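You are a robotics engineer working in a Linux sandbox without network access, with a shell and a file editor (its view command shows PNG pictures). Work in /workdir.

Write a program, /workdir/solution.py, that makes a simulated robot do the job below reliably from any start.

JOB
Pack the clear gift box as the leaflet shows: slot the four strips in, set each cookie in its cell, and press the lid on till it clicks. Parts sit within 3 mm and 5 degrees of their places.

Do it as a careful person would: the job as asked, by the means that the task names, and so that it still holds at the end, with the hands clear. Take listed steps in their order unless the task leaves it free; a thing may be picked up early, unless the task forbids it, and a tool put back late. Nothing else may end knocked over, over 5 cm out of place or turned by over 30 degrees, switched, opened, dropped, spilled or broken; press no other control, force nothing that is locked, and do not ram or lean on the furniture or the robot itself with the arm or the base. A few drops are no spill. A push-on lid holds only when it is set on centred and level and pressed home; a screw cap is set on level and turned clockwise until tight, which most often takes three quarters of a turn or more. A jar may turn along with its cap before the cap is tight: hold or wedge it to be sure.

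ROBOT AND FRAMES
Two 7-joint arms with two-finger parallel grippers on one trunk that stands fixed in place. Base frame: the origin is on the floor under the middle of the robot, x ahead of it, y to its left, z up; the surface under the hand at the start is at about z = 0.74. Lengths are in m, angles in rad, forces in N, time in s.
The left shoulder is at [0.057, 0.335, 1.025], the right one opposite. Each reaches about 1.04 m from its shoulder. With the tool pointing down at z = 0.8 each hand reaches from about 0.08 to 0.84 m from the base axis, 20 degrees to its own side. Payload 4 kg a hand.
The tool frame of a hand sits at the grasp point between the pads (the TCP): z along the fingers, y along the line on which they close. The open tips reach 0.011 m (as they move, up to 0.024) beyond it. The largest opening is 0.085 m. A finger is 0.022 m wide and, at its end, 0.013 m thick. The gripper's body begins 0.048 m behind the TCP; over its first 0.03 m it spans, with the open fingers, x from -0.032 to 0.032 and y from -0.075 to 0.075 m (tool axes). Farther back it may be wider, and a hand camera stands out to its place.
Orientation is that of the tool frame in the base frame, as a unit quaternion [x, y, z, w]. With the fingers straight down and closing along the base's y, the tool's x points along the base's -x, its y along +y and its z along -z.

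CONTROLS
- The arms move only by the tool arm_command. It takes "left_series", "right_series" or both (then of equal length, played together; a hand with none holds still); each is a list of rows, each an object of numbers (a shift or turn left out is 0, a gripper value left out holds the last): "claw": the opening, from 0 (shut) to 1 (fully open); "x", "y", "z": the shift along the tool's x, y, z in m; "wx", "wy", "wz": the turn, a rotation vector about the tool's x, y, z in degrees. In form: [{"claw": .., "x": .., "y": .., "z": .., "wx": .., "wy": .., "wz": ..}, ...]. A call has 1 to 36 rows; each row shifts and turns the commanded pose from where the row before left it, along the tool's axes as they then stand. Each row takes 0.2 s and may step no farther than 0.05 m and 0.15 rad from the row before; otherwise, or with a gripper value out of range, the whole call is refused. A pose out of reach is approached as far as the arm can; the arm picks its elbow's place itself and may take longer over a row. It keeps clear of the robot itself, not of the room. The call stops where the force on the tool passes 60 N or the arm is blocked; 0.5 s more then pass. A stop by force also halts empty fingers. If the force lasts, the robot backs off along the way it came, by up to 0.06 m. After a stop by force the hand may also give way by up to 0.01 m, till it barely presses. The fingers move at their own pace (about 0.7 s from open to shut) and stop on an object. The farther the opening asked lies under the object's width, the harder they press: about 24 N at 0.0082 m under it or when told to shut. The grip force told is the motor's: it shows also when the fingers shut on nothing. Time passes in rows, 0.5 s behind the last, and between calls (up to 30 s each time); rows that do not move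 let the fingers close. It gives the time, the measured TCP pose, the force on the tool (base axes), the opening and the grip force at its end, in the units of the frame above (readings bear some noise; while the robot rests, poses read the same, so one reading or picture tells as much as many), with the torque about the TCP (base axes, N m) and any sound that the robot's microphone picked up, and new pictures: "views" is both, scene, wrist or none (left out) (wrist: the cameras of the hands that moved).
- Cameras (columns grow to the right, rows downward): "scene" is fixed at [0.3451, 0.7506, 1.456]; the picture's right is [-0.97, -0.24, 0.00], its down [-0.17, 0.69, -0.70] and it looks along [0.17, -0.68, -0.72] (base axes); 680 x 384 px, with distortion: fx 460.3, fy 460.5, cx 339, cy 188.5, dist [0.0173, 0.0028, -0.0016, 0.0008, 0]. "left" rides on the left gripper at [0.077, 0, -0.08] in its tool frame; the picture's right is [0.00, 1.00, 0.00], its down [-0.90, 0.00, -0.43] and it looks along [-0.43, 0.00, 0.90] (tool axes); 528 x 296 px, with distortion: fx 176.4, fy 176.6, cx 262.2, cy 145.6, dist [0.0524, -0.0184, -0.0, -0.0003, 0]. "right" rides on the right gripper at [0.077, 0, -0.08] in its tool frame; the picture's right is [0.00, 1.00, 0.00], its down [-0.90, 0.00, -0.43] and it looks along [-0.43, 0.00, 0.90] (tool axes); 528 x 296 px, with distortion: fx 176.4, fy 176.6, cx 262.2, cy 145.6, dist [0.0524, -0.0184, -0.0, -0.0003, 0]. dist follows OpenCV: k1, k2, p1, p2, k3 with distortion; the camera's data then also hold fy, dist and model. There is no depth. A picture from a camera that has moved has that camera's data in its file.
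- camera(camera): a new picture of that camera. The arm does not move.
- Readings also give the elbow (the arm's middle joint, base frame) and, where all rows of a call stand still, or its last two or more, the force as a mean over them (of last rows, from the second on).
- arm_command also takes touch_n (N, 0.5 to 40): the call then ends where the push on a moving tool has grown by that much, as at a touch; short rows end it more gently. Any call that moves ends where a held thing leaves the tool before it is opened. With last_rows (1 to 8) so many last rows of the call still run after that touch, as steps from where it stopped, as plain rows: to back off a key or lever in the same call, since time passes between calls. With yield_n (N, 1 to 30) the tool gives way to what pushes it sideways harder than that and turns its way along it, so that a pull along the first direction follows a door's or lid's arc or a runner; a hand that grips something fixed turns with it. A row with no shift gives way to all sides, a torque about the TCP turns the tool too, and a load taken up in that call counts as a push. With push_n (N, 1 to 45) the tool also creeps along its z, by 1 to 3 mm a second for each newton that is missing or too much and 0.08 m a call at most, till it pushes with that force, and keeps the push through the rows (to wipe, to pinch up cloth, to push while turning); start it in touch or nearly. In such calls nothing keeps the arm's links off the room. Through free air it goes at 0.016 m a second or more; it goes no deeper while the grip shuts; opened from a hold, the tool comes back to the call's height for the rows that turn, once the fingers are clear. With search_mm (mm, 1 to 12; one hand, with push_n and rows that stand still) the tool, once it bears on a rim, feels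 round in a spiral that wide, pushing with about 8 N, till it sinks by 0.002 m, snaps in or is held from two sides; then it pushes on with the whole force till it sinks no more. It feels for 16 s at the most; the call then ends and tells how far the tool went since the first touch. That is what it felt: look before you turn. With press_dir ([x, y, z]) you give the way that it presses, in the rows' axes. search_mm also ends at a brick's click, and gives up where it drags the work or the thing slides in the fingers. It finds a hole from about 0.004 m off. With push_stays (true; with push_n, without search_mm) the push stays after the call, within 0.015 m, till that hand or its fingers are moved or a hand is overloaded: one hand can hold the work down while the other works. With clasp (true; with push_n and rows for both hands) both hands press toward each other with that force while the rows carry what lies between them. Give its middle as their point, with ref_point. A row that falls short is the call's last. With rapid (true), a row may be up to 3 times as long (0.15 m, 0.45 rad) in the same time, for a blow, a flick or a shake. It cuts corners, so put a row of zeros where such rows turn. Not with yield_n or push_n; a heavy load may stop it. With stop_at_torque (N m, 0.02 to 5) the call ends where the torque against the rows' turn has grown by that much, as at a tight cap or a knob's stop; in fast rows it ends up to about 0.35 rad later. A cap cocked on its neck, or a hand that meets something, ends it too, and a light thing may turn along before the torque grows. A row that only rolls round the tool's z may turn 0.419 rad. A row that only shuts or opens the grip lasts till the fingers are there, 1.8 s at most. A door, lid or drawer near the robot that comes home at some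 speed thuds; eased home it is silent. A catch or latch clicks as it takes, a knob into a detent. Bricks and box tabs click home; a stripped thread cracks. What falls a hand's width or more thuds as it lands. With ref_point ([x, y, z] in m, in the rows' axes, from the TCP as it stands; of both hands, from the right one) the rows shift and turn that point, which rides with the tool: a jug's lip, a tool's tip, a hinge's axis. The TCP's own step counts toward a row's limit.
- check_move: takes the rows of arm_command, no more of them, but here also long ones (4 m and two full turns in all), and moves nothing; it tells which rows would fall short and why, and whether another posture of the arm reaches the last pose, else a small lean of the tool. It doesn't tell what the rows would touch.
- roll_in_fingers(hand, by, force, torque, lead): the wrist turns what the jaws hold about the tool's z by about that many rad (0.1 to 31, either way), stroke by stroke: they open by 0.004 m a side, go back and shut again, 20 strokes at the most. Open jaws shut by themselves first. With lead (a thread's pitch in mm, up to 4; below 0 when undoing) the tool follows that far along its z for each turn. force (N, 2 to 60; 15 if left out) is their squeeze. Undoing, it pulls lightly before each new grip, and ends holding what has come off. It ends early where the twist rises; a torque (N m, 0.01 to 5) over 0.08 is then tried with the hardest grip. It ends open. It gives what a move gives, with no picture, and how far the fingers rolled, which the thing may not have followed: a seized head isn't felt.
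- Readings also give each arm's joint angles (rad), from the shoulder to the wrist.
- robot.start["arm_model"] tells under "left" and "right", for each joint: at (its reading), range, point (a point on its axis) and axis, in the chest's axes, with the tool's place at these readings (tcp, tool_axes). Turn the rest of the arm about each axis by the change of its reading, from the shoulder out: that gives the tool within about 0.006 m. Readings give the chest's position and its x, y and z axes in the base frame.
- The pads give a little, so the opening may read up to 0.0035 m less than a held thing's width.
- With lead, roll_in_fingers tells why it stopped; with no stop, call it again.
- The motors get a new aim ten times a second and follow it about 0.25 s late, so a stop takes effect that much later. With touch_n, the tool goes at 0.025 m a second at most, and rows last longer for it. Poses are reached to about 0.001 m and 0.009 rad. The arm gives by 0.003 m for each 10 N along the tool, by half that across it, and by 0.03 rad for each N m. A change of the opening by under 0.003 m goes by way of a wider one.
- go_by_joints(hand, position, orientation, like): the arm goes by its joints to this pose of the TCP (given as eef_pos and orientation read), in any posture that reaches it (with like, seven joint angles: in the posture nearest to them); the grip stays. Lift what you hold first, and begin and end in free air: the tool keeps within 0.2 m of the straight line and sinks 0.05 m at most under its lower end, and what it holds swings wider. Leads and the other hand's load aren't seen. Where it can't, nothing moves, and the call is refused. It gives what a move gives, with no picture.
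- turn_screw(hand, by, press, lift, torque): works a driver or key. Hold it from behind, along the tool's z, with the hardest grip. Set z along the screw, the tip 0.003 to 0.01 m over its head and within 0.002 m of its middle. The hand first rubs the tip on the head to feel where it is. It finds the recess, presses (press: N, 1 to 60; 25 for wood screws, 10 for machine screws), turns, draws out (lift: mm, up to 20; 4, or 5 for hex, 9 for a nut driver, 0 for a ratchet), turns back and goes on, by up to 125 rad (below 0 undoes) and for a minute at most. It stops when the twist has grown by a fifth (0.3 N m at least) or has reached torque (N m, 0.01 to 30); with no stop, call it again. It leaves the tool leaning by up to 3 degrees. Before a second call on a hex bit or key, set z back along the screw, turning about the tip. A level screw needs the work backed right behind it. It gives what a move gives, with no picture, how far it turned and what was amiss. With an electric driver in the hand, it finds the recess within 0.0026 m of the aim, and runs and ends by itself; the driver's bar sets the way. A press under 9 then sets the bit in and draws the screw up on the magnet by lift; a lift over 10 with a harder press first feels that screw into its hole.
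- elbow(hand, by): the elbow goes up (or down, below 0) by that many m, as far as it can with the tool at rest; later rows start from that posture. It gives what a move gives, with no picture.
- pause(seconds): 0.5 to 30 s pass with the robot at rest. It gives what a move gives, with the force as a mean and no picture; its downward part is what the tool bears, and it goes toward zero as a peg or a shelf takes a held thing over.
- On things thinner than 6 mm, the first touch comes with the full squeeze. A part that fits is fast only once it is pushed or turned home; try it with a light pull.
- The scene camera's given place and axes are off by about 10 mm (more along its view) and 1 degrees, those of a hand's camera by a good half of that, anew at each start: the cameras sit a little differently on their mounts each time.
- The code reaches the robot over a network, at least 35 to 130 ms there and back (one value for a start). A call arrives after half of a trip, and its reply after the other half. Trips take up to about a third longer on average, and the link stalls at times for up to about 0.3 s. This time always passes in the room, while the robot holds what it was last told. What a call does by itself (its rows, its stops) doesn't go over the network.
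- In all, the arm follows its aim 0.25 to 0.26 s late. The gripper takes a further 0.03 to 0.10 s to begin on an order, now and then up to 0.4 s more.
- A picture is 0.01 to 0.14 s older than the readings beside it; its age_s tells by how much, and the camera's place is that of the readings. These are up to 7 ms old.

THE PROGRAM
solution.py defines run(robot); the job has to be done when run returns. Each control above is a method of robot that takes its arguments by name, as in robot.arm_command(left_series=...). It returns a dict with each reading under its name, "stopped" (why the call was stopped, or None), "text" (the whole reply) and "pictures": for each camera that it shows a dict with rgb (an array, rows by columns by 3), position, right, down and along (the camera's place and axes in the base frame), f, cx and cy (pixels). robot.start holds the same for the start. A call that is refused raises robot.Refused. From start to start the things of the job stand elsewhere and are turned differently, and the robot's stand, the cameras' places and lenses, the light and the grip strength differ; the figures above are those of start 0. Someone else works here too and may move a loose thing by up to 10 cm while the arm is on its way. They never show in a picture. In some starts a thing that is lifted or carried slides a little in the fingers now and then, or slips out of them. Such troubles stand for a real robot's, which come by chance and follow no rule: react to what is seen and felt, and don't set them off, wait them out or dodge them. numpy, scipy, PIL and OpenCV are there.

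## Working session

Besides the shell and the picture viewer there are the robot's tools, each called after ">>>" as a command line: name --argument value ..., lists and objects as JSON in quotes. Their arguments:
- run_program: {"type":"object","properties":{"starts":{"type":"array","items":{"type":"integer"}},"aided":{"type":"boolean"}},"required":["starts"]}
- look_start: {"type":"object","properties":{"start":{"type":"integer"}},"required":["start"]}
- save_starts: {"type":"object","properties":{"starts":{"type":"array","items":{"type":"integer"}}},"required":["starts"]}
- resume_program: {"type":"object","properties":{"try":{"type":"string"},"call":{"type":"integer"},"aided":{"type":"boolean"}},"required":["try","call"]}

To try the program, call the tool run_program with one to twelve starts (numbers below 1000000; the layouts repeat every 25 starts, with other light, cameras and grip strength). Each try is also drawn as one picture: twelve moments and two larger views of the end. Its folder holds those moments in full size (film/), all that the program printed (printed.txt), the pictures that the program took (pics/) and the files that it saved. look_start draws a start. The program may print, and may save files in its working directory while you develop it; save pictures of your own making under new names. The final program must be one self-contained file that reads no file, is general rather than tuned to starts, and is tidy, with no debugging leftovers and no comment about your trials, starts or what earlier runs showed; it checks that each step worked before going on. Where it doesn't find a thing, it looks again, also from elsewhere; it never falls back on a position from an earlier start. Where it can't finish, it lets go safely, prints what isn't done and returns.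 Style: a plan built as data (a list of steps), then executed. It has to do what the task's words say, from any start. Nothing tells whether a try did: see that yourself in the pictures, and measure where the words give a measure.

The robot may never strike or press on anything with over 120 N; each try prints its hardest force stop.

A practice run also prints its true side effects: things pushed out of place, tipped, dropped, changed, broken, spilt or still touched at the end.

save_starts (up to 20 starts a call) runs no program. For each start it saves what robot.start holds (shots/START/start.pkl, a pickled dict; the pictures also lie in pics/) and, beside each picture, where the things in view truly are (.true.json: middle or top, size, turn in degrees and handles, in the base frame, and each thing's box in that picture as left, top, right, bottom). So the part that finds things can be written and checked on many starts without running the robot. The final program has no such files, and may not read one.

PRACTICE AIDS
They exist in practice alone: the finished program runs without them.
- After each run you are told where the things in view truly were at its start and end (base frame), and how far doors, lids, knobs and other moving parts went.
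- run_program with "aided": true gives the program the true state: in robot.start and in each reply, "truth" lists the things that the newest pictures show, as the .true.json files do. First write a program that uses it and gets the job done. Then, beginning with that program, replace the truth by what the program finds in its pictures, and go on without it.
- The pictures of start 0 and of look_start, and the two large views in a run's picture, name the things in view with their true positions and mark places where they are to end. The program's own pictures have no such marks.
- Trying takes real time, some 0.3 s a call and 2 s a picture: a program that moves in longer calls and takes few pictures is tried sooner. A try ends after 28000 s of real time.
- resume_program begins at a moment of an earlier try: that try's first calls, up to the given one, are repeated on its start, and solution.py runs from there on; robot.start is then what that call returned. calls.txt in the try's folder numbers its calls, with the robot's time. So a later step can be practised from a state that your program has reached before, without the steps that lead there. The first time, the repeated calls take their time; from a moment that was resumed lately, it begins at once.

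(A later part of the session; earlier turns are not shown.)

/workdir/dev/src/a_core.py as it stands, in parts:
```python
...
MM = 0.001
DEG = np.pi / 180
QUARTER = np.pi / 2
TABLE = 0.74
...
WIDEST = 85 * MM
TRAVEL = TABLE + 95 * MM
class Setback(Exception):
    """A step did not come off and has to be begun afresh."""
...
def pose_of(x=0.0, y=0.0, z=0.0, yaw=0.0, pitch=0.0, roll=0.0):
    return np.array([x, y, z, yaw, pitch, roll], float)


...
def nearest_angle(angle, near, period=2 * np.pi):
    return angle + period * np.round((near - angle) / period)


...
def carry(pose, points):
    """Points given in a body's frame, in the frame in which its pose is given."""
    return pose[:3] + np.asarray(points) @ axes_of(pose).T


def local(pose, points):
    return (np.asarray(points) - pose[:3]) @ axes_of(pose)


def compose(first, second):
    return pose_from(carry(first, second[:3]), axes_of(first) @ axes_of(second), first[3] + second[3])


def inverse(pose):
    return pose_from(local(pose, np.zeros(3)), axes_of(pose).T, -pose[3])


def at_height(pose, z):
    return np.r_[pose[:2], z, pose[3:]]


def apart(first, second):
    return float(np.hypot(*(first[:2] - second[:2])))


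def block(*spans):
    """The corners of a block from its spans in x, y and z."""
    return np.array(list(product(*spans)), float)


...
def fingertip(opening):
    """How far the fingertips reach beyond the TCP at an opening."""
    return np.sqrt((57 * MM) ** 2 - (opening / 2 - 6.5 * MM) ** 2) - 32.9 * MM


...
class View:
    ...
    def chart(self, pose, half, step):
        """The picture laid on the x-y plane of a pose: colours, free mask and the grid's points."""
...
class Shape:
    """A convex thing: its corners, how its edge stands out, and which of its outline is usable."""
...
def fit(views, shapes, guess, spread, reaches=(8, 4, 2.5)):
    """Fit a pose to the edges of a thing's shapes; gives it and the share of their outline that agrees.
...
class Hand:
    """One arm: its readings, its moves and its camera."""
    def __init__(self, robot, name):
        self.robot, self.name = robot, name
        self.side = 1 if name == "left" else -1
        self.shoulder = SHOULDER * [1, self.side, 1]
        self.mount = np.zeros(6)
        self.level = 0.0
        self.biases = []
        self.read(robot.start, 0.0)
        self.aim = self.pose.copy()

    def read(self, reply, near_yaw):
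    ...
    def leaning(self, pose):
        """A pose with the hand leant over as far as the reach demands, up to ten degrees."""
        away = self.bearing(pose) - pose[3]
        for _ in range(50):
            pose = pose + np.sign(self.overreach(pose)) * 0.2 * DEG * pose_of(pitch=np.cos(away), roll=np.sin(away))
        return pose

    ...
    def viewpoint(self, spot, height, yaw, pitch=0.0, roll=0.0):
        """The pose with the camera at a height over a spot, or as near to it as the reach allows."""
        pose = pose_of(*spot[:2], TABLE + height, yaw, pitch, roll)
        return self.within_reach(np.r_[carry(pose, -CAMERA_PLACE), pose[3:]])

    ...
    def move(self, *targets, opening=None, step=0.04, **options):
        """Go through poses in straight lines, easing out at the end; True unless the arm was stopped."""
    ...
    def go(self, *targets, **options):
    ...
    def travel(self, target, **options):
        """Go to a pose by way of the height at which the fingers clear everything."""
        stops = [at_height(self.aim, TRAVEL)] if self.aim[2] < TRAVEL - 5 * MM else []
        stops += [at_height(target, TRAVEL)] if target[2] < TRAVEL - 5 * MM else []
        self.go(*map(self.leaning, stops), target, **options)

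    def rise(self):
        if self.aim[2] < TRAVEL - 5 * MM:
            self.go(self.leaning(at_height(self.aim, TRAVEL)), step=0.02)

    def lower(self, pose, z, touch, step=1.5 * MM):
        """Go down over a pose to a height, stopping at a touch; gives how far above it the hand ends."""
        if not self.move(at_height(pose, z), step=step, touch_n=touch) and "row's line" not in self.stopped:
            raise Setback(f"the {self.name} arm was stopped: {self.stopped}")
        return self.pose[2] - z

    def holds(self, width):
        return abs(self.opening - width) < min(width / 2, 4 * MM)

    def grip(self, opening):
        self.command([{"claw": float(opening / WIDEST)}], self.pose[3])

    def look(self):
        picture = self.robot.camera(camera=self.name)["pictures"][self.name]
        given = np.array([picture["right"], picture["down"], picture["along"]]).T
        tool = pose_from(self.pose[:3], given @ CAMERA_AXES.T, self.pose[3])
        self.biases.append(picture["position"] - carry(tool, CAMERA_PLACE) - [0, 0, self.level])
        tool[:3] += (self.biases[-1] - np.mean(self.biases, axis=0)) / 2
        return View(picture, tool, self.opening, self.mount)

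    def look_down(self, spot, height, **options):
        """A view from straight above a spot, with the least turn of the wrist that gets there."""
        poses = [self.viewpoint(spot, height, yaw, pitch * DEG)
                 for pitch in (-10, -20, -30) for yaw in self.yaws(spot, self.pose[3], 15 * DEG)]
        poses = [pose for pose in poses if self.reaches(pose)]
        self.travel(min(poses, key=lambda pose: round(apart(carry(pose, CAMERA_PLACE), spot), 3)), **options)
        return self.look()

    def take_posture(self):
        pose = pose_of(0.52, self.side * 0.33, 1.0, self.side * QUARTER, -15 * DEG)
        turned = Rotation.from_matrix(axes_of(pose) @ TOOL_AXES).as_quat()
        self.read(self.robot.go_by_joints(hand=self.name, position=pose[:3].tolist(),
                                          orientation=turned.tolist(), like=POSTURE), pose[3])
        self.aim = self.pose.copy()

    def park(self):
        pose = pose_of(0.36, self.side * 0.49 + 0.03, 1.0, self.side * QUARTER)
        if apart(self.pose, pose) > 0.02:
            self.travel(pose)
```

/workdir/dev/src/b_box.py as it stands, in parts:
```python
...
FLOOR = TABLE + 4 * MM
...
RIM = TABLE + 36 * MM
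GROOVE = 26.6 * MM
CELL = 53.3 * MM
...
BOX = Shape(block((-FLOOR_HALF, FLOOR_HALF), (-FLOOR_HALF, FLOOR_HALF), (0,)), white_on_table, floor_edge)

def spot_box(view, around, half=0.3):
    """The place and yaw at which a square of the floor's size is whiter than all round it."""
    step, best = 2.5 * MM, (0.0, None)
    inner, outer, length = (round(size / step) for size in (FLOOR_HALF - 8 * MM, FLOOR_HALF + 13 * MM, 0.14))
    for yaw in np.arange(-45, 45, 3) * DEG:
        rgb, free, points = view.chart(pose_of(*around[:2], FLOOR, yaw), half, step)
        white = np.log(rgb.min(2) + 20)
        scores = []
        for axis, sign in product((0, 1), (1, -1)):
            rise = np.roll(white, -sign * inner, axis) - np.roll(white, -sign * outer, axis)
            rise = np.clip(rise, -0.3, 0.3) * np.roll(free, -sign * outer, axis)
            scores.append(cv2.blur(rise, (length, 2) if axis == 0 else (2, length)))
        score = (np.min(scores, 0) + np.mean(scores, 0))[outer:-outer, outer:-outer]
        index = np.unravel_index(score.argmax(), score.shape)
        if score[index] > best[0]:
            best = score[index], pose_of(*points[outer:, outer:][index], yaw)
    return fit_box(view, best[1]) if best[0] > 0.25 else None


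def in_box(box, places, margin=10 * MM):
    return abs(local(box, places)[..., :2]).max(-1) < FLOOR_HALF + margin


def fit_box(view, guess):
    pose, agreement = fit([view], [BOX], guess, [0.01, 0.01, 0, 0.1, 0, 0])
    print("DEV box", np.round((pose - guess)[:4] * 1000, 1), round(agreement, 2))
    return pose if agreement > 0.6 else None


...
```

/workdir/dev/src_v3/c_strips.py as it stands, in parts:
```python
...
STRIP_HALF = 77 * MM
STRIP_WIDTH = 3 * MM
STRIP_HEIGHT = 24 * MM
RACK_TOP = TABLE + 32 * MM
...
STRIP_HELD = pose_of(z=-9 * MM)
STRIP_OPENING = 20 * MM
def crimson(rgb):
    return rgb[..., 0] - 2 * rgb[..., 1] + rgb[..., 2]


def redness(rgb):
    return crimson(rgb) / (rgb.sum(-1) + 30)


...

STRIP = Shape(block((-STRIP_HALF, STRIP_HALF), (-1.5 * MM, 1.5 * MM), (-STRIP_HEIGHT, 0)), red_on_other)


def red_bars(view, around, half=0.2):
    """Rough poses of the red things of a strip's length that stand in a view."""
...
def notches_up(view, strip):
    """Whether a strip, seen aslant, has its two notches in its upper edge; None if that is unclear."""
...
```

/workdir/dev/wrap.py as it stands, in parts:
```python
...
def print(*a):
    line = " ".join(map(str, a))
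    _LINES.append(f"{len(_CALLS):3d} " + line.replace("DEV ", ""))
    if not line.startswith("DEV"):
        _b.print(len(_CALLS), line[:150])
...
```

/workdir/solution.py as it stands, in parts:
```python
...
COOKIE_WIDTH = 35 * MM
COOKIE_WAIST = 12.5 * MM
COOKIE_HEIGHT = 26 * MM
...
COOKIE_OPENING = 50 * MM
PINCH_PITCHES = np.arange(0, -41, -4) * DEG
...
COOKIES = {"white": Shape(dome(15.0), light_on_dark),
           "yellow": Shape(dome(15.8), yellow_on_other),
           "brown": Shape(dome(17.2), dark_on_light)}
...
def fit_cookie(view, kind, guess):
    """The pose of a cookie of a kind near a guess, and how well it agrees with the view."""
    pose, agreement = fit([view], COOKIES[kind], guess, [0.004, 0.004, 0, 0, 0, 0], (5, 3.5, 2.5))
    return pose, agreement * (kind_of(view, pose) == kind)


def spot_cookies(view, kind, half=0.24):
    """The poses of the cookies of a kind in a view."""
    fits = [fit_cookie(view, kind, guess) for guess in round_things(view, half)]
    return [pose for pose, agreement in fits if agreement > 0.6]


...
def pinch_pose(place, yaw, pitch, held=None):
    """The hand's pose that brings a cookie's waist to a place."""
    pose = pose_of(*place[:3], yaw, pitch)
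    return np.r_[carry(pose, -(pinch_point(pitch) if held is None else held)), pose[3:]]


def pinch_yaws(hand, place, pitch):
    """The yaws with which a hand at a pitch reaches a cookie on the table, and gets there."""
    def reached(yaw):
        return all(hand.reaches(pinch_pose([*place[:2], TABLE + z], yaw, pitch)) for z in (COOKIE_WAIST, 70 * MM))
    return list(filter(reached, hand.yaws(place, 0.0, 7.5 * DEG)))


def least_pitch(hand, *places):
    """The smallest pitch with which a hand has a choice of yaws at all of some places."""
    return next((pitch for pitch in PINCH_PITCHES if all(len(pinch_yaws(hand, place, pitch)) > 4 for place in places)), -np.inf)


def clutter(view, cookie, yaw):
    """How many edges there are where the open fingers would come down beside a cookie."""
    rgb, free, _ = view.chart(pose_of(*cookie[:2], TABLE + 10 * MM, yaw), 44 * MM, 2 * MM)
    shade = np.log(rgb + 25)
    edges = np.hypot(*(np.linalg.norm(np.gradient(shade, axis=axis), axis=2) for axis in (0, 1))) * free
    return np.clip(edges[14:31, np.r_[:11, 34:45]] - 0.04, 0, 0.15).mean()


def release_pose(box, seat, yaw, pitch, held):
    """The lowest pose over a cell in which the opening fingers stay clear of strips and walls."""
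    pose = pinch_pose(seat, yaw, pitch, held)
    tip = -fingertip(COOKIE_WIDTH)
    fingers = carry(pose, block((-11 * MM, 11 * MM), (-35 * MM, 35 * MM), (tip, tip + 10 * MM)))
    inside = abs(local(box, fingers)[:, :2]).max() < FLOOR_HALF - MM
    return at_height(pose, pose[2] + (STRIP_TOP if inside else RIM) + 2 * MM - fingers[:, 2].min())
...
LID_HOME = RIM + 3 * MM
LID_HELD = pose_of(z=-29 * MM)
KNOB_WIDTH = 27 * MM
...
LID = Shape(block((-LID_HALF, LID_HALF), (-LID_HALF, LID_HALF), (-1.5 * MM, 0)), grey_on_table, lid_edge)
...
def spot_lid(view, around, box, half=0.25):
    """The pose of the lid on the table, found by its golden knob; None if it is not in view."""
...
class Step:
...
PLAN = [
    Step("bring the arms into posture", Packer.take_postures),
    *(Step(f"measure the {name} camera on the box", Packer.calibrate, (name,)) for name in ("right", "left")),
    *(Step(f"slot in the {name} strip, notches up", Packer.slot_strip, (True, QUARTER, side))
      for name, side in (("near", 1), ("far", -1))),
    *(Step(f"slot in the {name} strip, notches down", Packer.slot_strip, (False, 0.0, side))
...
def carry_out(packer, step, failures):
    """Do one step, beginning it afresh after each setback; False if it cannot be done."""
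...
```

```bash
cd /workdir/dev; python3 - <<'EOF'
p='src/c_strips.py'; s=open(p).read()
s=s.replace('''STRIP = Shape(block((-STRIP_HALF, STRIP_HALF), (-1.5 * MM, 1.5 * MM), (-STRIP_HEIGHT, 0)), red_on_other)

''','''def pink_on_other(inside, outside):
    return (crimson(inside) - crimson(outside)) / 4 * (redness(inside) > 0)


def top_edge(points, eye):
    return points[:, 2] > STRIP_HEIGHT - 0.1 * MM


STRIP = Shape(block((-STRIP_HALF, STRIP_HALF), (-1.5 * MM, 1.5 * MM), (-STRIP_HEIGHT, 0)), red_on_other)


def groove(turn, side):
    """Where the middle of a strip's top belongs in the box."""
    return compose(pose_of(yaw=turn), pose_of(0, side * GROOVE, STRIP_HEIGHT))


def slotted(turn, side):
    """A strip as a part of the box; its top edge shows even through the lid."""
    return Shape(carry(groove(turn, side), STRIP.corners), pink_on_other, top_edge)


def spot_strip(view, box, half=0.25):
    """The rough pose of the reddest ridge of a strip's length outside the box; None if there is none."""
    best = (0.1, None)
    for yaw in np.arange(0, 180, 3) * DEG:
        rgb, free, points = view.chart(pose_of(*view.eye[:2], RACK_TOP - 6 * MM, yaw), half, 2 * MM)
        red = np.minimum(redness(rgb), 0.3) * free * ~in_box(box, points, 25 * MM)
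        red = cv2.blur(cv2.dilate(red, np.ones((1, 2))), (1, 24))
        ridge = red - np.maximum(np.minimum(np.roll(red, 5, 1), np.roll(red, -5, 1)), 0)
        score = np.min([np.roll(ridge, shift, 0) for shift in (-24, 0, 24)], axis=0)[36:-36]
        index = np.unravel_index(score.argmax(), score.shape)
        if score[index] > best[0]:
            best = score[index], pose_of(*points[36:][index], yaw)
    return best[1]

''')
open(p,'w').write(s)

p='src/b_box.py'; s=open(p).read()
s=s.replace('''def spot_box(view, around, half=0.3):''','''def spot_box(view, around, strips, half=0.3):''')
s=s.replace('''return fit_box(view, best[1]) if''','''return fit_box(view, best[1], strips) if''')
s=s.replace('''def fit_box(view, guess):
    pose, agreement = fit([view], [BOX], guess, [0.01, 0.01, 0, 0.1, 0, 0])
    print("DEV box", np.round((pose - guess)[:4] * 1000, 1), round(agreement, 2))
    return pose if agreement > 0.6 else None
''','''def fit_box(view, guess, strips):
    """The box's pose by its floor, with the strips that are in it as a guide; None if they disagree."""
    pose, agreement = fit([view], [BOX, *strips], guess, [0.01, 0.01, 0, 0.1, 0, 0])
    pose, floor_agreement = fit([view], [BOX], pose, [0.003, 0.003, 0, 0.02, 0, 0], (2.5,))
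    print("DEV box", np.round((pose - guess)[:4] * 1000, 1), round(agreement, 2), round(floor_agreement, 2))
    return pose if agreement > 0.65 else None
''')
open(p,'w').write(s)

p='src/a_core.py'; s=open(p).read()
s=s.replace('''        self.biases = []
''','''        self.biases = []
        self.source = None
''')
open(p,'w').write(s)
EOF
cat > src/f_packer.py <<'EOF'
# ---------------------------------------------------------------- the work

LOOKOUTS = [np.array(spot) for spot in product((0.38, 0.64), (-0.22, -0.02, 0.18, 0.38))]
MIDDLE = np.mean(LOOKOUTS, axis=0)
ENTRY_SHIFTS = np.array([0, 0, 0.7, -0.7, 0, 1.4, -1.4, 0.7, -0.7, 2, -2]) * MM


def f(p): return np.r_[(p[:3]*1000).round(1),(p[3:]/DEG).round(1)]  # DEV


class Packer:
    """The steps of the job, and what has been seen of the table so far."""

    def __init__(self, robot):
        self.left, self.right = Hand(robot, "left"), Hand(robot, "right")
        self.hand = self.left
        self.box = pose_of(*MIDDLE, FLOOR)
        self.rack = None
        self.strips = []
        self.sightings = {kind: [] for kind in COOKIES}
        self.held = None

    def use(self, hand):
        """Make a hand the working one, with the other out of its way."""
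        if hand is not self.hand:
            self.hand.park()
            self.hand = hand
        return hand

    def search(self, name, first, spot):
        """Look from a place, then from the lookouts round about, until a thing is spotted."""
        for place in [first] + sorted(LOOKOUTS, key=lambda lookout: apart(lookout, first)):
            opening = WIDEST if self.hand.source is None else None
            found = spot(self.hand.look_down(place, 0.3, opening=opening), place)
            if found is not None:
                return found
        raise Setback(f"no {name} was found")

    def take(self, name, grasp, width):
        """Come down on a thing and close the fingers on it."""
        hand = self.hand
        if hand.lower(grasp, grasp[2], touch=3, step=4 * MM) > 5 * MM:
            raise Setback(f"the fingers met something beside the {name}")
        hand.grip(0)
        print("DEV take", name, f(hand.pose - grasp), hand.opening, hand.force)
        if not hand.holds(width):
            raise Setback(f"the {name} was not between the fingers")
        hand.source = hand.aim.copy()

    def release(self, opening):
        self.hand.source = None
        self.hand.grip(opening)
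        self.hand.rise()

    def back_off(self):
        """After a setback: open the fingers unless they carry something, and get clear."""
        hand = self.hand
        if hand.source is None or hand.opening < STRIP_WIDTH / 2:
            self.release(min(hand.opening + 10 * MM, WIDEST))
        hand.rise()

    def withdraw(self):
        """Put back whatever is still held, and take the hands away."""
        for hand in (self.left, self.right):
            if hand.source is not None:
                self.use(hand).travel(at_height(hand.source, TRAVEL))
                hand.lower(hand.source, hand.source[2], touch=3, step=4 * MM)
                self.release(hand.opening + 10 * MM)
        self.hand.park()

    # ------------------------------------------------------------ the box

    def take_postures(self):
        for hand in (self.right, self.left):
            hand.take_posture()
            hand.grip(WIDEST)
            hand.park()

    def find_box(self):
        box = self.search("box", self.box, lambda view, around: spot_box(view, around, self.box[3], self.strips))
        self.box = box

    def calibrate(self, name):
        self.use(getattr(self, name))
        self.find_box()
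        if not calibrate(self.hand, self.box):
            raise Setback("the views of the box disagree")

    def see_box(self, yaw=None):
        """Measure the box's pose afresh; gives the view."""
        hand = self.hand
        for _ in range(3):
            if yaw is None:
                view = hand.look_down(self.box, 0.235, opening=WIDEST if hand.source is None else None)
            else:
                hand.travel(hand.viewpoint(carry(pose_of(*self.box[:3], yaw), [-0.045, 0, 0]), 0.21, yaw))
                view = hand.look()
            box = fit_box(view, self.box, self.strips)
            if box is not None:
                self.box = box
                return view
            self.find_box()
        raise Setback("the box could not be measured")

    def box_stands(self, view):
        """Whether a close view shows the box where it was measured."""
        shapes = self.strips if len(self.strips) > 2 else [BOX]
        box, agreement = fit([view], shapes, self.box, [0.005, 0.005, 0, 0.05, 0, 0], (4, 2.5))
        print("DEV stands", f(box - self.box)[[0, 1, 3]], round(agreement, 2))
        return agreement > 0.68 and apart(box, self.box) < 3.5 * MM

    # ------------------------------------------------------------ strips

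    def choose_strip(self, near, up):
        """Look across the strips that stand near a pose for one with its notches the right way."""
        if near is None:
            return None
        hand = self.hand
        bearing = hand.bearing(near)
        yaw = max(nearest_angle(near[3] + QUARTER, bearing, np.pi), bearing + 10 * DEG)
        for back in (0.07, 0.13, 0.19, 0.02):
            spot = carry(pose_of(*near[:3], yaw), [-back, 0, 0])
            hand.travel(hand.viewpoint(spot, 0.2, yaw, 12 * DEG), opening=WIDEST)
            view = hand.look()
            for strip in sorted(red_bars(view, near), key=lambda bar: apart(bar, view.eye)):
                if not in_box(self.box, strip[:3], 25 * MM) and notches_up(view, strip) == up:
                    return strip
        return None

    def pick_strip(self, up):
        hand = self.hand
        strip = self.choose_strip(self.rack, up)
        if strip is None:
            strip = self.search("strip", self.box + pose_of(0.1, 0.05),
                                lambda view, _: self.choose_strip(spot_strip(view, self.box), up))
        strip[3] = hand.yaws(strip, strip[3], np.pi)[0]
        self.rack = strip
        hand.travel(hand.leaning(compose(strip, pose_of(z=32 * MM))), opening=STRIP_OPENING)
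        strip, agreement = fit([hand.look()], [STRIP], strip, [0.005, 0.005, 0, 0.05, 0, 0], (10, 5, 2.5))
        print("DEV strip", f(strip), round(agreement, 2))
        if agreement < 0.5:
            raise Setback("the strip is no longer where it was seen")
        self.take("strip", hand.leaning(compose(strip, inverse(STRIP_HELD))), STRIP_WIDTH)
        hand.rise()

    def strip_in_hand(self, view):
        strip, agreement = fit([view], [STRIP], compose(view.tool, STRIP_HELD), [0.005, 0.002, 0, 0.02, 0, 0], (10, 5, 2.5))
        held = compose(inverse(view.tool), strip)
        print("DEV held", f(held), round(agreement, 2))
        if not self.hand.holds(STRIP_WIDTH):
            raise Setback("the strip has slipped out")
        return held

    def enter_grooves(self, home):
        """Feel for the grooves along the strip's length; gives the hand's pose with the strip at home."""
        hand, entry = self.hand, home[2] + RIM - FLOOR
        for shift in ENTRY_SHIFTS:
            pose = compose(home, pose_of(shift))
            hand.go(at_height(pose, hand.aim[2] + 3 * MM), step=2 * MM)
            hand.lower(pose, entry - 5 * MM, touch=2, step=MM)
            print("DEV entry", f(hand.pose - home), hand.stopped is not None)
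            if not hand.stopped:
                return pose
        raise Setback("the strip does not go into its grooves")

    def slot_strip(self, up, turn, side):
        """Slot a strip with its notches up or down into the grooves on one side of the box's middle."""
        hand = self.use(self.left)
        if hand.source is None:
            self.pick_strip(up)
        yaw = hand.yaws(self.box, self.box[3] + turn, np.pi)[0]
        held = self.strip_in_hand(self.see_box(yaw))
        seat = compose(self.box, groove(turn, side))
        seat[3] = nearest_angle(seat[3], yaw, np.pi)
        hand.go(at_height(compose(seat, inverse(held)), RIM + STRIP_HEIGHT + 17 * MM), step=0.02)
        view = hand.look()
        again = self.strip_in_hand(view)
        if not self.box_stands(view) or apart(again, held) > MM:
            raise Setback("the box or the strip has shifted")
        home = self.enter_grooves(compose(seat, inverse(held)))
        gap = hand.lower(home, home[2] - 4 * MM, touch=4) - 4 * MM
        print("DEV home", f(hand.pose - home), hand.force)
        if gap > 2 * MM:
            raise Setback("the strip sticks")
        self.release(14 * MM)
        self.strips.append(slotted(turn, side))

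    # ------------------------------------------------------------ cookies

    def survey_cookies(self, kind):
        """Look over the table from the right hand's side on, until cookies of a kind are sighted."""
        for spots in ([spot for spot in LOOKOUTS if spot[1] < 0.1], [spot for spot in LOOKOUTS if spot[1] > 0.1]):
            hand = self.use(self.right if spots[0][1] < 0.1 else self.left)
            for spot in spots:
                view = hand.look_down(spot, 0.3, opening=WIDEST)
                for name, known in self.sightings.items():
                    for cookie in spot_cookies(view, name):
                        if not in_box(self.box, cookie[:3]) and all(apart(cookie, other) > 0.025 for other in known):
                            known.append(cookie)
            print("DEV sightings", {k[0]: [f(c)[:2].round().astype(int).tolist() for c in v] for k, v in self.sightings.items()})
            if self.sightings[kind]:
                return

    def find_cookie(self, kind, seat):
        """Bring the better hand over a cookie of a kind; gives the cookie's pose and the view of it."""
        known = self.sightings[kind]
        if not known:
            self.survey_cookies(kind)
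        while known:
            cookie = known.pop(int(np.argmin([apart(cookie, seat) for cookie in known])))
            hand = self.use(max((self.left, self.right), key=lambda h: (least_pitch(h, cookie, seat), h is self.hand)))
            for _ in range(3):
                view = hand.look_down(cookie, 0.2, opening=COOKIE_OPENING)
                near = [other for other in spot_cookies(view, kind, 0.15) if not in_box(self.box, other[:3])]
                if not near:
                    break
                cookie, agreement = fit_cookie(view, kind, min(near, key=lambda other: apart(other, view.eye)))
                print("DEV cookie", kind, hand.name, f(cookie)[:2], round(agreement, 2))
                if apart(cookie, view.eye) < 0.015 and agreement > 0.7:
                    known[:] = [other for other in known if apart(other, cookie) > 0.025]
                    return cookie, view
        raise Setback(f"no {kind} cookie was found")

    def pick_cookie(self, kind, seat):
        cookie, view = self.find_cookie(kind, seat)
        hand = self.hand
        least = least_pitch(hand, cookie, seat)
        choices = [(clutter(view, cookie, yaw) - 0.02 * pitch + 0.001 * abs(yaw - hand.pose[3]), yaw, pitch)
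                   for pitch in PINCH_PITCHES[PINCH_PITCHES <= least][:3] if np.isfinite(least)
                   for yaw in pinch_yaws(hand, cookie, pitch)]
        if not choices:
            raise Setback(f"the {kind} cookie is out of reach")
        _, yaw, pitch = min(choices)
        waist = at_height(cookie, TABLE + COOKIE_WAIST)[:3]
        grasp = pinch_pose(waist, yaw, pitch)
        self.sightings[kind].append(cookie)
        hand.travel(at_height(grasp, grasp[2] + 35 * MM))
        again, agreement = fit_cookie(hand.look(), kind, cookie)
        print("DEV hover", round(pitch / DEG), round(min(choices)[0], 3), f(again - cookie)[:2], round(agreement, 2))
        if agreement < 0.4 or apart(again, cookie) > 5 * MM:
            raise Setback(f"the {kind} cookie is no longer where it was seen")
        self.take(f"{kind} cookie", grasp, COOKIE_WIDTH)
        self.sightings[kind].pop()
        self.held = local(hand.pose, waist) * [1, 0, 1]
        hand.look()  # DEV
        hand.rise()

    def seat(self, cell):
        return compose(self.box, pose_of(*np.array(cell) * CELL))

    def set_cookie(self, kind, cell):
        """Set a cookie of a kind into a cell of the box."""
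        if self.hand.source is None:
            self.pick_cookie(kind, self.seat(cell))
        hand, seat = self.hand, self.seat(cell)
        pitch = hand.source[4]
        poses = [release_pose(self.box, seat, yaw, pitch, self.held) for yaw in pinch_yaws(hand, seat, pitch)]
        if not poses:
            raise Setback("the cell is out of reach")
        pose = min(poses, key=lambda pose: pose[2] + 0.001 * abs(pose[3] - hand.pose[3]))
        hand.travel(at_height(pose, pose[2] + 22 * MM), step=0.025)
        view = hand.look()
        if not hand.holds(COOKIE_WIDTH):
            raise Setback("the cookie has slipped out")
        if not self.box_stands(view):
            self.see_box()
            raise Setback("the box has shifted")
        gap = hand.lower(pose, pose[2], touch=3, step=4 * MM)
        print("DEV drop", cell, round((pose[2] - FLOOR) * 1000), f(hand.pose - pose), hand.stopped is not None)
        if gap > 4 * MM:
            raise Setback("the cookie met something over its cell")
        hand.look()  # DEV
        self.release(42 * MM)
        view = self.see_box()
        cookie, agreement = fit_cookie(view, kind, self.seat(cell))
        print("DEV landed", f(cookie - self.seat(cell))[:2], round(agreement, 2))

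    # ------------------------------------------------------------ the lid

    def pick_lid(self):
        hand = self.hand
        lid = self.search("lid", self.box + pose_of(0, 0.2), lambda view, around: spot_lid(view, around, self.box))
        lid[3] = hand.yaws(lid, lid[3], QUARTER)[0]
        hand.travel(hand.viewpoint(carry(lid, [-0.04, 0, 0]), 0.2, lid[3]), opening=45 * MM)
        lid = fit([hand.look()], [LID], lid, [0.005, 0.005, 0, 0.05, 0, 0])[0]
        hand.travel(compose(lid, pose_of(z=0.06)))
        lid, agreement = fit([hand.look()], [LID], lid, [0.005, 0.005, 0, 0.05, 0, 0])
        print("DEV lid", f(lid), round(agreement, 2))
        if agreement < 0.5:
            raise Setback("the lid is no longer where it was seen")
        self.take("lid", compose(lid, inverse(LID_HELD)), KNOB_WIDTH)
        self.lid_in_hand(hand.look())  # DEV
        hand.rise()

    def lid_in_hand(self, view):
        lid, agreement = fit([view], [LID], compose(view.tool, LID_HELD), [0.005, 0.002, 0.003, 0.03, 0.03, 0])
        held = compose(inverse(view.tool), lid)
        print("DEV held", f(held), round(agreement, 2))
        if not self.hand.holds(KNOB_WIDTH):
            raise Setback("the lid has slipped out")
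        return held

    def press_lid(self):
        """Set the lid on the box and press until it clicks."""
        self.use(self.left if self.left.source is None else self.right)
        self.see_box()
        hand = self.use(self.left)
        if hand.source is None:
            self.pick_lid()
        yaw = hand.yaws(self.box, self.box[3], QUARTER)[0]
        hand.travel(pose_of(*self.box[:2], TRAVEL, yaw), step=0.025)
        view = hand.look()
        held = self.lid_in_hand(view)
        if not self.box_stands(view):
            raise Setback("the box has shifted")
        home = compose(pose_of(*self.box[:2], LID_HOME, yaw), inverse(held))
        hand.go(at_height(home, home[2] + 13 * MM), step=0.01)
        self.lid_in_hand(hand.look())  # DEV
        gap = hand.lower(home, home[2] - 3 * MM, touch=3, step=MM) - 3 * MM
        print("DEV lid touch", f(hand.pose - home), hand.reply.get("heard"))
        if gap > 4.5 * MM:
            raise Setback("the lid rests on the rim")
        for force in (14, 22, 32):
            hand.lower(home, hand.aim[2] - 20 * MM, touch=force, step=MM)
            print("DEV lid press", force, f(hand.pose - home), hand.force, hand.reply.get("heard"))
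            if hand.reply.get("heard"):
                self.release(45 * MM)
                hand.look()  # DEV
                return
        raise Setback("the lid does not click")


EOF
python3 - <<'EOF'
p='/workdir/dev/src/b_box.py'; s=open(p).read()
s=s.replace("def spot_box(view, around, strips, half=0.3):","def spot_box(view, around, near_yaw, strips, half=0.3):")
s=s.replace("for yaw in np.arange(-45, 45, 3) * DEG:\n        rgb, free, points = view.chart(pose_of(*around[:2], FLOOR","for yaw in near_yaw + np.arange(-45, 45, 3) * DEG:\n        rgb, free, points = view.chart(pose_of(*around[:2], FLOOR")
open(p,'w').write(s)
p='/workdir/dev/src/f_packer.py'; s=open(p).read()
s=s.replace('''        box = self.search("box", self.box, lambda view, around: spot_box(view, around, self.box[3], self.strips))
        self.box = box
''','''        self.box = self.search("box", self.box, lambda view, around: spot_box(view, around, self.box[3], self.strips))
''')
open(p,'w').write(s)
EOF
cat > exp7.py <<'EOF'
def run(robot):
    import os
    st = int(os.getcwd().split("start")[-1])
    opening, mode = {3: (12, 0.8), 5: (0, 0.8), 6: (12, "push"), 14: (0, "push"), 23: (16, 0.3), 24: (16, "push")}[st]
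    P = Packer(robot)
    F = (Setback, robot.Refused)
    P.box_stands = lambda view: True
    for step in PLAN[:2]:
        carry_out(P, step, F)
    P.left.mount = None
    P.use = lambda h: P.right
    hand = P.right
    def measure(kind, cell):
        v = P.see_box()
        c, a = fit_cookie(v, kind, P.seat(cell))
        return P.seat(cell), c, a
    P.survey_cookies("white")
    for k in P.sightings:
        P.sightings[k] = [c for c in P.sightings[k] if least_pitch(hand, c, P.box) > -0.2] or P.sightings[k]
    for kind, cell in [("white", (0, 0)), ("yellow", (0, -1)), ("brown", (-1, -1))]:
        if not carry_out(P, Step("set", Packer.set_cookie, (kind, cell)), F):
            continue
        seat, c, a = measure(kind, cell)
        for goal in [(4, 0), (0, 0), (-2, 3), (0, 0)]:
            before, box0, c0 = f(compose(inverse(seat), c))[:2], P.box.copy(), c
            target = compose(seat, pose_of(*np.array(goal) * MM))
            d = (target - c)[:2]
            top = pose_of(*c[:2], FLOOR + COOKIE_HEIGHT + fingertip(opening * MM))
            yaws = [y for y in hand.yaws(c, np.arctan2(d[1], d[0]) + QUARTER, np.pi)]
            top[3] = yaws[0]
            hand.travel(at_height(top, top[2] + 8 * MM), opening=opening * MM)
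            gap = hand.lower(top, top[2] - 6 * MM, touch=2, step=MM) - 6 * MM
            e = f(hand.pose - top)[:3]
            p0 = hand.pose.copy()
            end = hand.aim + pose_of(*d)
            if mode == "push":
                hand.move(end, step=MM, push_n=2)
            else:
                dz = pose_of(z=-mode * MM)
                hand.move(hand.aim + dz, end + dz, step=MM)
            Fo, e2 = hand.force, f(hand.pose - p0)[:3]
            hand.go(at_height(hand.aim, hand.aim[2] + 6 * MM), step=2 * MM)
            hand.rise()
            seat, c, a = measure(kind, cell)
            print("DEV N", kind[0], opening, mode, "ask", (d * 1000).round(1), "hand", e2, "got", f(c - c0)[:2], "left", f(c - target)[:2], round(a, 2), "box", f(P.box - box0)[:2], "e", e, Fo)
    hand.park()
EOF
cat src/*.py exp7.py wrap.py > ../solution.py; python3 -c "import ast;ast.parse(open('/workdir/solution.py').read())"
```

```text
(no output)
```

>>> run_program --starts '[3,5,6,14,23,24]'

```text
start 3: the program ran to its end; ended at 433 s after 189 calls; force stops 0; side effects: none; picture: runs/021_start3/film.png
truly, at the start (base frame, m): 
truly, at the end (base frame, m):

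start 5: the program ran to its end; ended at 368 s after 169 calls; force stops 0; side effects: none; picture: runs/021_start5/film.png
truly, at the start (base frame, m): 
truly, at the end (base frame, m):

start 6: the program ran to its end; ended at 360 s after 169 calls; force stops 0; side effects: none; picture: runs/021_start6/film.png
truly, at the start (base frame, m): 
truly, at the end (base frame, m):

start 14: the program ran to its end; ended at 366 s after 169 calls; force stops 0; side effects: none; picture: runs/021_start14/film.png
truly, at the start (base frame, m): 
truly, at the end (base frame, m):

start 23: the program ran to its end; ended at 371 s after 169 calls; force stops 0; side effects: none; picture: runs/021_start23/film.png
truly, at the start (base frame, m): 
truly, at the end (base frame, m):

start 24: the program ran to its end; ended at 392 s after 181 calls; force stops 0; side effects: none; picture: runs/021_start24/film.png
truly, at the start (base frame, m): 
truly, at the end (base frame, m): 
80 set: the yellow cookie is no longer where it was seen
```

```bash
cd /workdir/runs; for s in 3 5 6 14 23 24; do echo == $s; grep -E " N |landed" 021_start$s/dev.txt | sed -E 's/ +/ /g; s/\[ /[/g' | cut -c1-170; done
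```

```text
== 3
 66 landed [7.3 0.7] 0.98
 75 N w 12 0.8 ask [-3.6 -1.7] hand [-4. -1.5 -0.2] got [-4.3 -1.2] left [-0.8 0.5] 0.88 box [-0.5 0.3] e [-0.1 0.5 -1. ] [0.5 0.4 0.3]
 82 N w 12 0.8 ask [-3.6 0.5] hand [-4.1 0.4 0. ] got [-4.1 -0.3] left [-0.5 -0.8] 0.88 box [0.2 -0.1] e [0.2 0.2 -1.2] [0.8 -0.1 2.2]
 89 N w 12 0.8 ask [-0.8 4. ] hand [-1.2 4.2 -0.2] got [-1.3 4.5] left [-0.5 0.5] 0.93 box [0.3 -0. ] e [-0.2 0. -1.1] [0.2 -0.7 2.1]
 96 N w 12 0.8 ask [2.3 -3.8] hand [3. -4.8 0.1] got [2.5 -4.6] left [0.1 -0.8] 0.95 box [-0.1 -0.1] e [0. 0. -1.1] [0. -0.7 1.4]
112 landed [-1.8 2.8] 1.0
121 N y 12 0.8 ask [5.7 -3.4] hand [5.3 -3.8 -0.2] got [5.2 -4.4] left [-0.5 -1. ] 1.0 box [-0.1 0. ] e [0.6 0.3 -1.2] [-1.4 1.1 2.7]
128 N y 12 0.8 ask [-3.5 1.7] hand [-4. 1.4 0.1] got [-3.4 1.6] left [0.1 -0.1] 1.0 box [0.1 0.1] e [-0.1 0.1 -1.3] [-0.1 0.1 1.2]
135 N y 12 0.8 ask [-1.5 3.4] hand [-2. 2.9 -0.1] got [-2.2 1.6] left [-0.7 -1.8] 1.0 box [0.1 0.1] e [0.5 0.2 -0.9] [0.4 0.2 2.5]
142 N y 12 0.8 ask [2.3 -1.4] hand [2. -2.3 0. ] got [2.1 -1.5] left [-0.3 -0.1] 1.0 box [-0.1 -0.1] e [0.3 1. -1.2] [-0.8 1.2 1.5]
158 landed [-1.4 -0.1] 1.0
167 N b 12 0.8 ask [5.1 -0.4] hand [5.7 -0.6 0. ] got [5. -0.4] left [-0.2 -0. ] 1.0 box [0.3 0.1] e [0.2 -0.2 -1.3] [-1.2 -0.6 1.3]
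174 N b 12 0.8 ask [-3.4 0.7] hand [-4.4 1.7 0. ] got [-4.4 1.1] left [-1. 0.4] 1.0 box [-0.4 -0.2] e [-0.1 -0.7 -1.1] [0.8 0.8 1.1]
181 N b 12 0.8 ask [-0.8 2.7] hand [-0.7 2.6 -0.1] got [-1.2 2.3] left [-0.3 -0.3] 1.0 box [0.5 -0. ] e [0.1 0.3 -1. ] [0.2 -1. 2.9]
188 N b 12 0.8 ask [2.3 -3. ] hand [2.9 -3.6 -0.2] got [2.2 -3.1] left [-0.1 -0.2] 1.0 box [0.1 0. ] e [-0.5 0.6 -1.1] [-1.4 -0.1 2.8]
== 5
 46 landed [5.7 -4.8] 0.74
 55 N w 0 0.8 ask [-1.6 5. ] hand [-1. 4.3 -0.1] got [-1.8 2.2] left [-0.2 -2.8] 0.82 box [-0.1 0.1] e [-0.7 0.3 0.2] [0.6 -1. 2.8]
 62 N w 0 0.8 ask [-3.9 3. ] hand [-2.1 3. 0.3] got [-1.6 2. ] left [2.2 -1. ] 0.87 box [-0.1 0. ] e [-1.1 0.4 -0. ] [-0.4 -0.1 -0.5]
 69 N w 0 0.8 ask [-4.3 4.1] hand [-4.6 3.4 -0.4] got [-4.3 3.4] left [-0. -0.7] 0.92 box [0.1 0.1] e [0.3 0.2 0.4] [0.6 1.2 2.3]
 76 N w 0 0.8 ask [2.1 -2.2] hand [2.9 -1.7 -0.1] got [2. -2.2] left [-0.1 0. ] 0.92 box [-0. -0.1] e [-0.6 0.1 0.2] [0.8 0.6 2.4]
 92 landed [0.3 -0.2] 1.0
101 N y 0 0.8 ask [3.7 0.1] hand [3.6 0.2 0.1] got [2.1 -0.3] left [-1.6 -0.4] 0.97 box [0.2 -0.1] e [0.6 0. 0.1] [0. 0.6 2.1]
108 N y 0 0.8 ask [-2.2 0.4] hand [-1.9 0.7 0. ] got [-2.7 -0.2] left [-0.5 -0.6] 1.0 box [-0.3 0.1] e [-0.8 -0.6 0.3] [-0.2 0.2 4.6]
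115 N y 0 0.8 ask [-1.8 3.8] hand [-1.4 4.2 -0.3] got [-1.2 3.4] left [0.6 -0.4] 1.0 box [0.3 0.1] e [-0.6 0.3 0.3] [0.3 0.1 1.7]
122 N y 0 0.8 ask [1.7 -2.6] hand [1.3 -2.8 -0.3] got [1.3 -3.2] left [-0.4 -0.5] 1.0 box [-0.2 -0.2] e [0. 0.1 0.4] [-0.3 1.1 2.9]
138 landed [-0.3 0.7] 1.0
147 N b 0 0.8 ask [4.3 -0.7] hand [4.6 -0.7 -0.3] got [4.2 -1.1] left [-0. -0.4] 1.0 box [-0.2 -0.1] e [0.4 0. 0.3] [-1.4 0.1 4.8]
154 N b 0 0.8 ask [-4.2 0.5] hand [-4.4 -0.8 -0.2] got [-4. -0.8] left [0.2 -1.4] 1.0 box [0. 0.] e [-1. -0.2 0.3] [0.4 0.4 -0.2]
161 N b 0 0.8 ask [-2. 4.4] hand [-3.1 3.7 0. ] got [-2.2 1.6] left [-0.2 -2.8] 1.0 box [0.2 -0.2] e [0.6 0.6 0.4] [0.5 -0.2 0. ]
168 N b 0 0.8 ask [2.3 -0.4] hand [2.4 0.1 0.1] got [0.6 0.5] left [-1.8 0.9] 1.0 box [-0.1 0.4] e [0.6 0.4 0.1] [0. -0.7 2.5]
== 6
 46 landed [-0.6 2.9] 1.0
 55 N w 12 push ask [4.6 -3.2] hand [4.8 -3.6 -0.1] got [4.3 -3.7] left [-0.3 -0.5] 1.0 box [-0.1 0.1] e [-0.1 0.1 -0.6] [0.9 -0.1 2.5]
 62 N w 12 push ask [-3.8 0.9] hand [-4.2 0.4 -0.1] got [-4.4 0.5] left [-0.6 -0.4] 1.0 box [-0.4 -0.2] e [-0.1 0.8 -0.3] [0.4 -1.4 2.4]
 69 N w 12 push ask [-1.6 3.3] hand [-1.1 4.2 -0.1] got [-0.3 4.2] left [1.2 1. ] 1.0 box [0.7 0. ] e [-0.4 -0.1 -0.5] [0.9 -0.1 2.9]
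 76 N w 12 push ask [1.3 -4.1] hand [1.9 -4.5 0. ] got [1.5 -4.4] left [0.2 -0.4] 1.0 box [-0. 0.] e [-1. -0.1 -0.7] [-0.5 -0.6 2.6]
 92 landed [0.6 -0.9] 1.0
101 N y 12 push ask [3.4 0.7] hand [3.5 0.9 -0.8] got [2.4 0.2] left [-1. -0.5] 1.0 box [0. 0.] e [-0.9 0.2 0.2] [-0.7 0.6 2.6]
108 N y 12 push ask [-3. 0.7] hand [-3.2 0.5 -0.4] got [-3.2 0.5] left [-0.2 -0.2] 1.0 box [0.2 0.3] e [0.2 -0.8 -0.2] [-0.4 0.3 3. ]
115 N y 12 push ask [-1.4 3.6] hand [-1.3 3.5 -0.4] got [-0.7 3.3] left [0.7 -0.4] 1.0 box [0.5 0. ] e [-0.6 0.5 -0.3] [-0.2 -0.3 2.7]
122 N y 12 push ask [1.6 -2.7] hand [1.3 -2.6 -0.3] got [0.8 -2.9] left [-0.8 -0.2] 0.95 box [-0.2 0.1] e [0.5 -0.6 0.5] [0.1 0.3 1.9]
138 landed [-0.5 2. ] 1.0
147 N b 12 push ask [4.4 -2.3] hand [4.9 -3.2 -0.1] got [4. -2.8] left [-0.4 -0.5] 1.0 box [-0.3 0.2] e [-0.1 0.2 -0.3] [-0.8 0.3 0.7]
154 N b 12 push ask [-3.8 0.9] hand [-3.3 0.2 -0.1] got [-3.9 0.1] left [-0. -0.8] 1.0 box [-0.1 0. ] e [-1. 0.2 0.1] [-0.7 -0.4 0.6]
161 N b 12 push ask [-2. 4.] hand [-1.6 4.2 -0.1] got [-1.3 3.6] left [0.7 -0.4] 1.0 box [0.3 0.1] e [-0.4 -0.7 -0.5] [-0.4 0. 3. ]
168 N b 12 push ask [1.4 -2.6] hand [1.3 -2.9 -0.2] got [0.9 -3. ] left [-0.5 -0.4] 1.0 box [-0. -0.2] e [-0.5 -0.7 -0.3] [-1. -0.3 0.5]
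== 14
 46 landed [2.9 3.8] 0.87
 55 N w 0 push ask [1.1 -4.1] hand [0.9 -5. -0.2] got [0.8 -3.9] left [-0.3 0.2] 1.0 box [-0.1 0.3] e [-0.3 0.1 0.8] [0.4 -0.5 0. ]
 62 N w 0 push ask [-3.8 0.4] hand [-4.5 0.1 -0.1] got [-3.8 0.6] left [-0. 0.2] 0.97 box [-0.5 0.1] e [0.5 0.4 0.7] [-0.1 -0.2 1. ]
 69 N w 0 push ask [-2.3 3. ] hand [-2.8 2.4 0. ] got [-2.7 2.2] left [-0.3 -0.8] 1.0 box [0.2 0.1] e [0.4 -0. 0.5] [1. 0.3 0.6]
 76 N w 0 push ask [2.3 -2.2] hand [2.1 -2.3 0. ] got [2.2 -2.4] left [-0.1 -0.1] 0.98 box [0. -0.2] e [-0. 0.2 0.6] [0. 0.3 1.1]
 92 landed [1.5 -0.9] 1.0
101 N y 0 push ask [2.5 0.5] hand [1.9 -0.3 0. ] got [1.1 -0.1] left [-1.4 -0.7] 1.0 box [-0.2 -0.1] e [0.2 0.6 0.6] [-0.4 0.5 2.7]
108 N y 0 push ask [-2.7 0.8] hand [-2.4 1.1 -0.3] got [-2.2 0.8] left [0.5 0. ] 1.0 box [0.2 0.1] e [0.1 -0.6 0.7] [0.8 0. 2.8]
115 N y 0 push ask [-2.1 3.2] hand [-2.3 3.7 0. ] got [-1.9 3.7] left [0.2 0.5] 1.0 box [0. 0.1] e [0.3 0.7 0.5] [-1. 0. 1.]
122 N y 0 push ask [1.6 -3.6] hand [0.8 -3.8 -0.1] got [0.2 -4. ] left [-1.4 -0.5] 1.0 box [0. -0.1] e [-0.2 -0.3 0.6] [0.3 0. 3.2]
138 landed [-0.5 0.1] 1.0
147 N b 0 push ask [4.5 -0.3] hand [4.1 0.2 0. ] got [3.4 -0.2] left [-1.1 0.2] 1.0 box [-0.2 0.1] e [-0.1 -0.9 0.6] [-0.8 -0.2 3.3]
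154 N b 0 push ask [-3.1 0.1] hand [-3.7 -0.1 0.3] got [-3. -0.1] left [0.1 -0.3] 1.0 box [-0.2 -0.3] e [0.3 0.1 0.6] [0.4 -0.1 1. ]
161 N b 0 push ask [-2.2 3.1] hand [-2.6 3. -0.2] got [-1.8 2.8] left [0.4 -0.3] 1.0 box [0.4 0.2] e [0.9 0.5 0.7] [0.4 0.5 1.6]
168 N b 0 push ask [1.8 -2.7] hand [1.6 -3. 0. ] got [1.4 -2.8] left [-0.4 -0.1] 1.0 box [0. 0.] e [0.7 0.3 0.7] [-0.2 0.2 0.6]
== 23
 46 landed [3.5 -3.5] 0.97
 55 N w 16 0.3 ask [0.6 3.2] hand [0.2 3.5 0.1] got [0.9 2.7] left [0.4 -0.5] 0.9 box [0.4 -0.2] e [0.4 0.1 -2.2] [-0.1 -0.1 1.1]
 62 N w 16 0.3 ask [-3.9 0.5] hand [-4.1 0.8 0.2] got [-3.7 0.9] left [0.2 0.4] 1.0 box [-0.5 0.1] e [0.2 -0.3 -2.2] [0.2 -1.7 3. ]
 69 N w 16 0.3 ask [-2.5 2.9] hand [-2.5 3.1 0.5] got [-1.9 2.9] left [0.6 0. ] 0.95 box [0.3 0.2] e [0.4 0.2 -2.3] [0.6 -0.6 1.6]
 76 N w 16 0.3 ask [1.5 -2.9] hand [1.5 -2.3 0. ] got [1.7 -2.6] left [0.2 0.3] 1.0 box [0.1 -0.2] e [0.3 0.2 -2. ] [0.1 0.1 0.8]
 92 landed [0.4 -0.8] 1.0
101 N y 16 0.3 ask [3.6 0.7] hand [3.6 0.8 -0.4] got [3.2 0.3] left [-0.4 -0.5] 1.0 box [-0.2 -0.2] e [0. -0.4 -1.9] [0.4 0.1 0.3]
108 N y 16 0.3 ask [-3.8 0.5] hand [-4. 0.2 0.3] got [-3.9 0.2] left [-0.1 -0.2] 1.0 box [0.1 0.2] e [0.3 0. -2.2] [0.6 1.6 1.6]
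115 N y 16 0.3 ask [-1.6 3.5] hand [-2.5 3.3 0.2] got [-1.7 2.7] left [-0.1 -0.8] 1.0 box [0.2 -0. ] e [-0.1 0.4 -1.9] [0.8 -0.7 3.7]
122 N y 16 0.3 ask [2.2 -2.4] hand [2.1 -2.7 0.3] got [1. -1.1] left [-1.2 1.3] 1.0 box [-0.2 0. ] e [0.1 0.6 -1.8] [0.4 -0.1 -0.1]
138 landed [0.7 0. ] 1.0
147 N b 16 0.3 ask [3.4 -0.2] hand [3.8 0.5 0.6] got [1.9 0.2] left [-1.5 0.4] 1.0 box [-0.5 -0.1] e [-0. -0.3 -2.2] [-0.4 -0.7 1.1]
154 N b 16 0.3 ask [-3. -0.2] hand [-3.1 -1.2 0.5] got [-2.5 -0.6] left [0.5 -0.3] 1.0 box [-0. 0.] e [-0.4 -0. -1.9] [0.2 0.4 0.5]
161 N b 16 0.3 ask [-2.4 3.5] hand [-3.3 3.4 -0.1] got [-2.1 2.8] left [0.3 -0.7] 1.0 box [0.3 0.1] e [0.3 0.4 -1.8] [0. 0.1 2.5]
168 N b 16 0.3 ask [1.8 -2.3] hand [2.8 -2. 0.5] got [1.4 -1.3] left [-0.4 1. ] 1.0 box [-0. 0.] e [-0.7 -0. -2.2] [-0.3 0.2 0.5]
== 24
 46 landed [-1.9 -1.8] 1.0
 55 N w 16 push ask [5.8 1.4] hand [5.5 1. 0.1] got [4.5 0.6] left [-1.3 -0.8] 1.0 box [-0.4 -0.2] e [-0.1 -0.1 -1.5] [-0.7 -0.5 0.2]
 62 N w 16 push ask [-3. 1.1] hand [-4. 1.7 0.1] got [-3.4 1.6] left [-0.4 0.5] 1.0 box [0. 0.2] e [-0. 0.3 -1.4] [0.7 0. 1.8]
 69 N w 16 push ask [-1.2 2.9] hand [-1.4 2.7 -0.2] got [-1.5 2.6] left [-0.3 -0.3] 1.0 box [0.1 0.1] e [0. 0.3 -1.1] [0.3 0.6 2.3]
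 76 N w 16 push ask [2. -2.8] hand [1.9 -2.7 -0.8] got [1. -2.6] left [-1. 0.2] 1.0 box [0.2 -0.2] e [-0.1 0.7 -1.2] [-0.3 0.4 3.4]
100 landed [-0.5 -0.6] 1.0
109 N y 16 push ask [4.4 0.2] hand [4.8 0. -0.2] got [4.1 -0.4] left [-0.3 -0.5] 1.0 box [-0.2 0. ] e [0.2 -0.1 -1.6] [-0.2 -0.3 2.4]
116 N y 16 push ask [-3.9 1.1] hand [-3.9 1.3 -0.2] got [-4.1 1.3] left [-0.2 0.2] 1.0 box [0.1 0.2] e [0. -0.4 -1.7] [0.2 -0.1 3.1]
123 N y 16 push ask [-1.3 3.2] hand [-2.1 3.7 -0.2] got [-1.7 3.4] left [-0.5 0.1] 0.92 box [0.1 0.1] e [-0.1 -0.4 -1.8] [0.3 0.1 2.6]
130 N y 16 push ask [2.2 -3.3] hand [1.7 -3.6 0. ] got [1.1 -3.1] left [-1.1 0.2] 0.97 box [-0.1 -0.1] e [-0.1 0.2 -1.9] [-0.1 0.5 1. ]
150 landed [-0.9 3.6] 1.0
159 N b 16 push ask [4.9 -4.1] hand [5.6 -4.7 -1.7] got [2.6 -2.5] left [-2.3 1.5] 1.0 box [-0.4 0.1] e [-0.3 0. 1.2] [-0.2 0. 1.2]
166 N b 16 push ask [-2.1 -1. ] hand [-2.7 -1.8 -0.3] got [-2.8 -2.2] left [-0.7 -1.2] 1.0 box [-0.3 -0.4] e [-0.2 0.5 -1.6] [0.6 -1. 1.7]
173 N b 16 push ask [-1.2 4.1] hand [-1.6 4.4 0. ] got [-1.9 4.2] left [-0.8 0. ] 1.0 box [0.1 -0.2] e [-0.3 0.2 -1.6] [-0.7 0.6 1.9]
180 N b 16 push ask [2.5 -3.5] hand [2.4 -2.6 -2.8] got [0.7 -2.1] left [-1.9 1.4] 1.0 box [-0.9 0. ] e [-0.1 -0. 1.8] [-0.7 0.8 2.7]
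```

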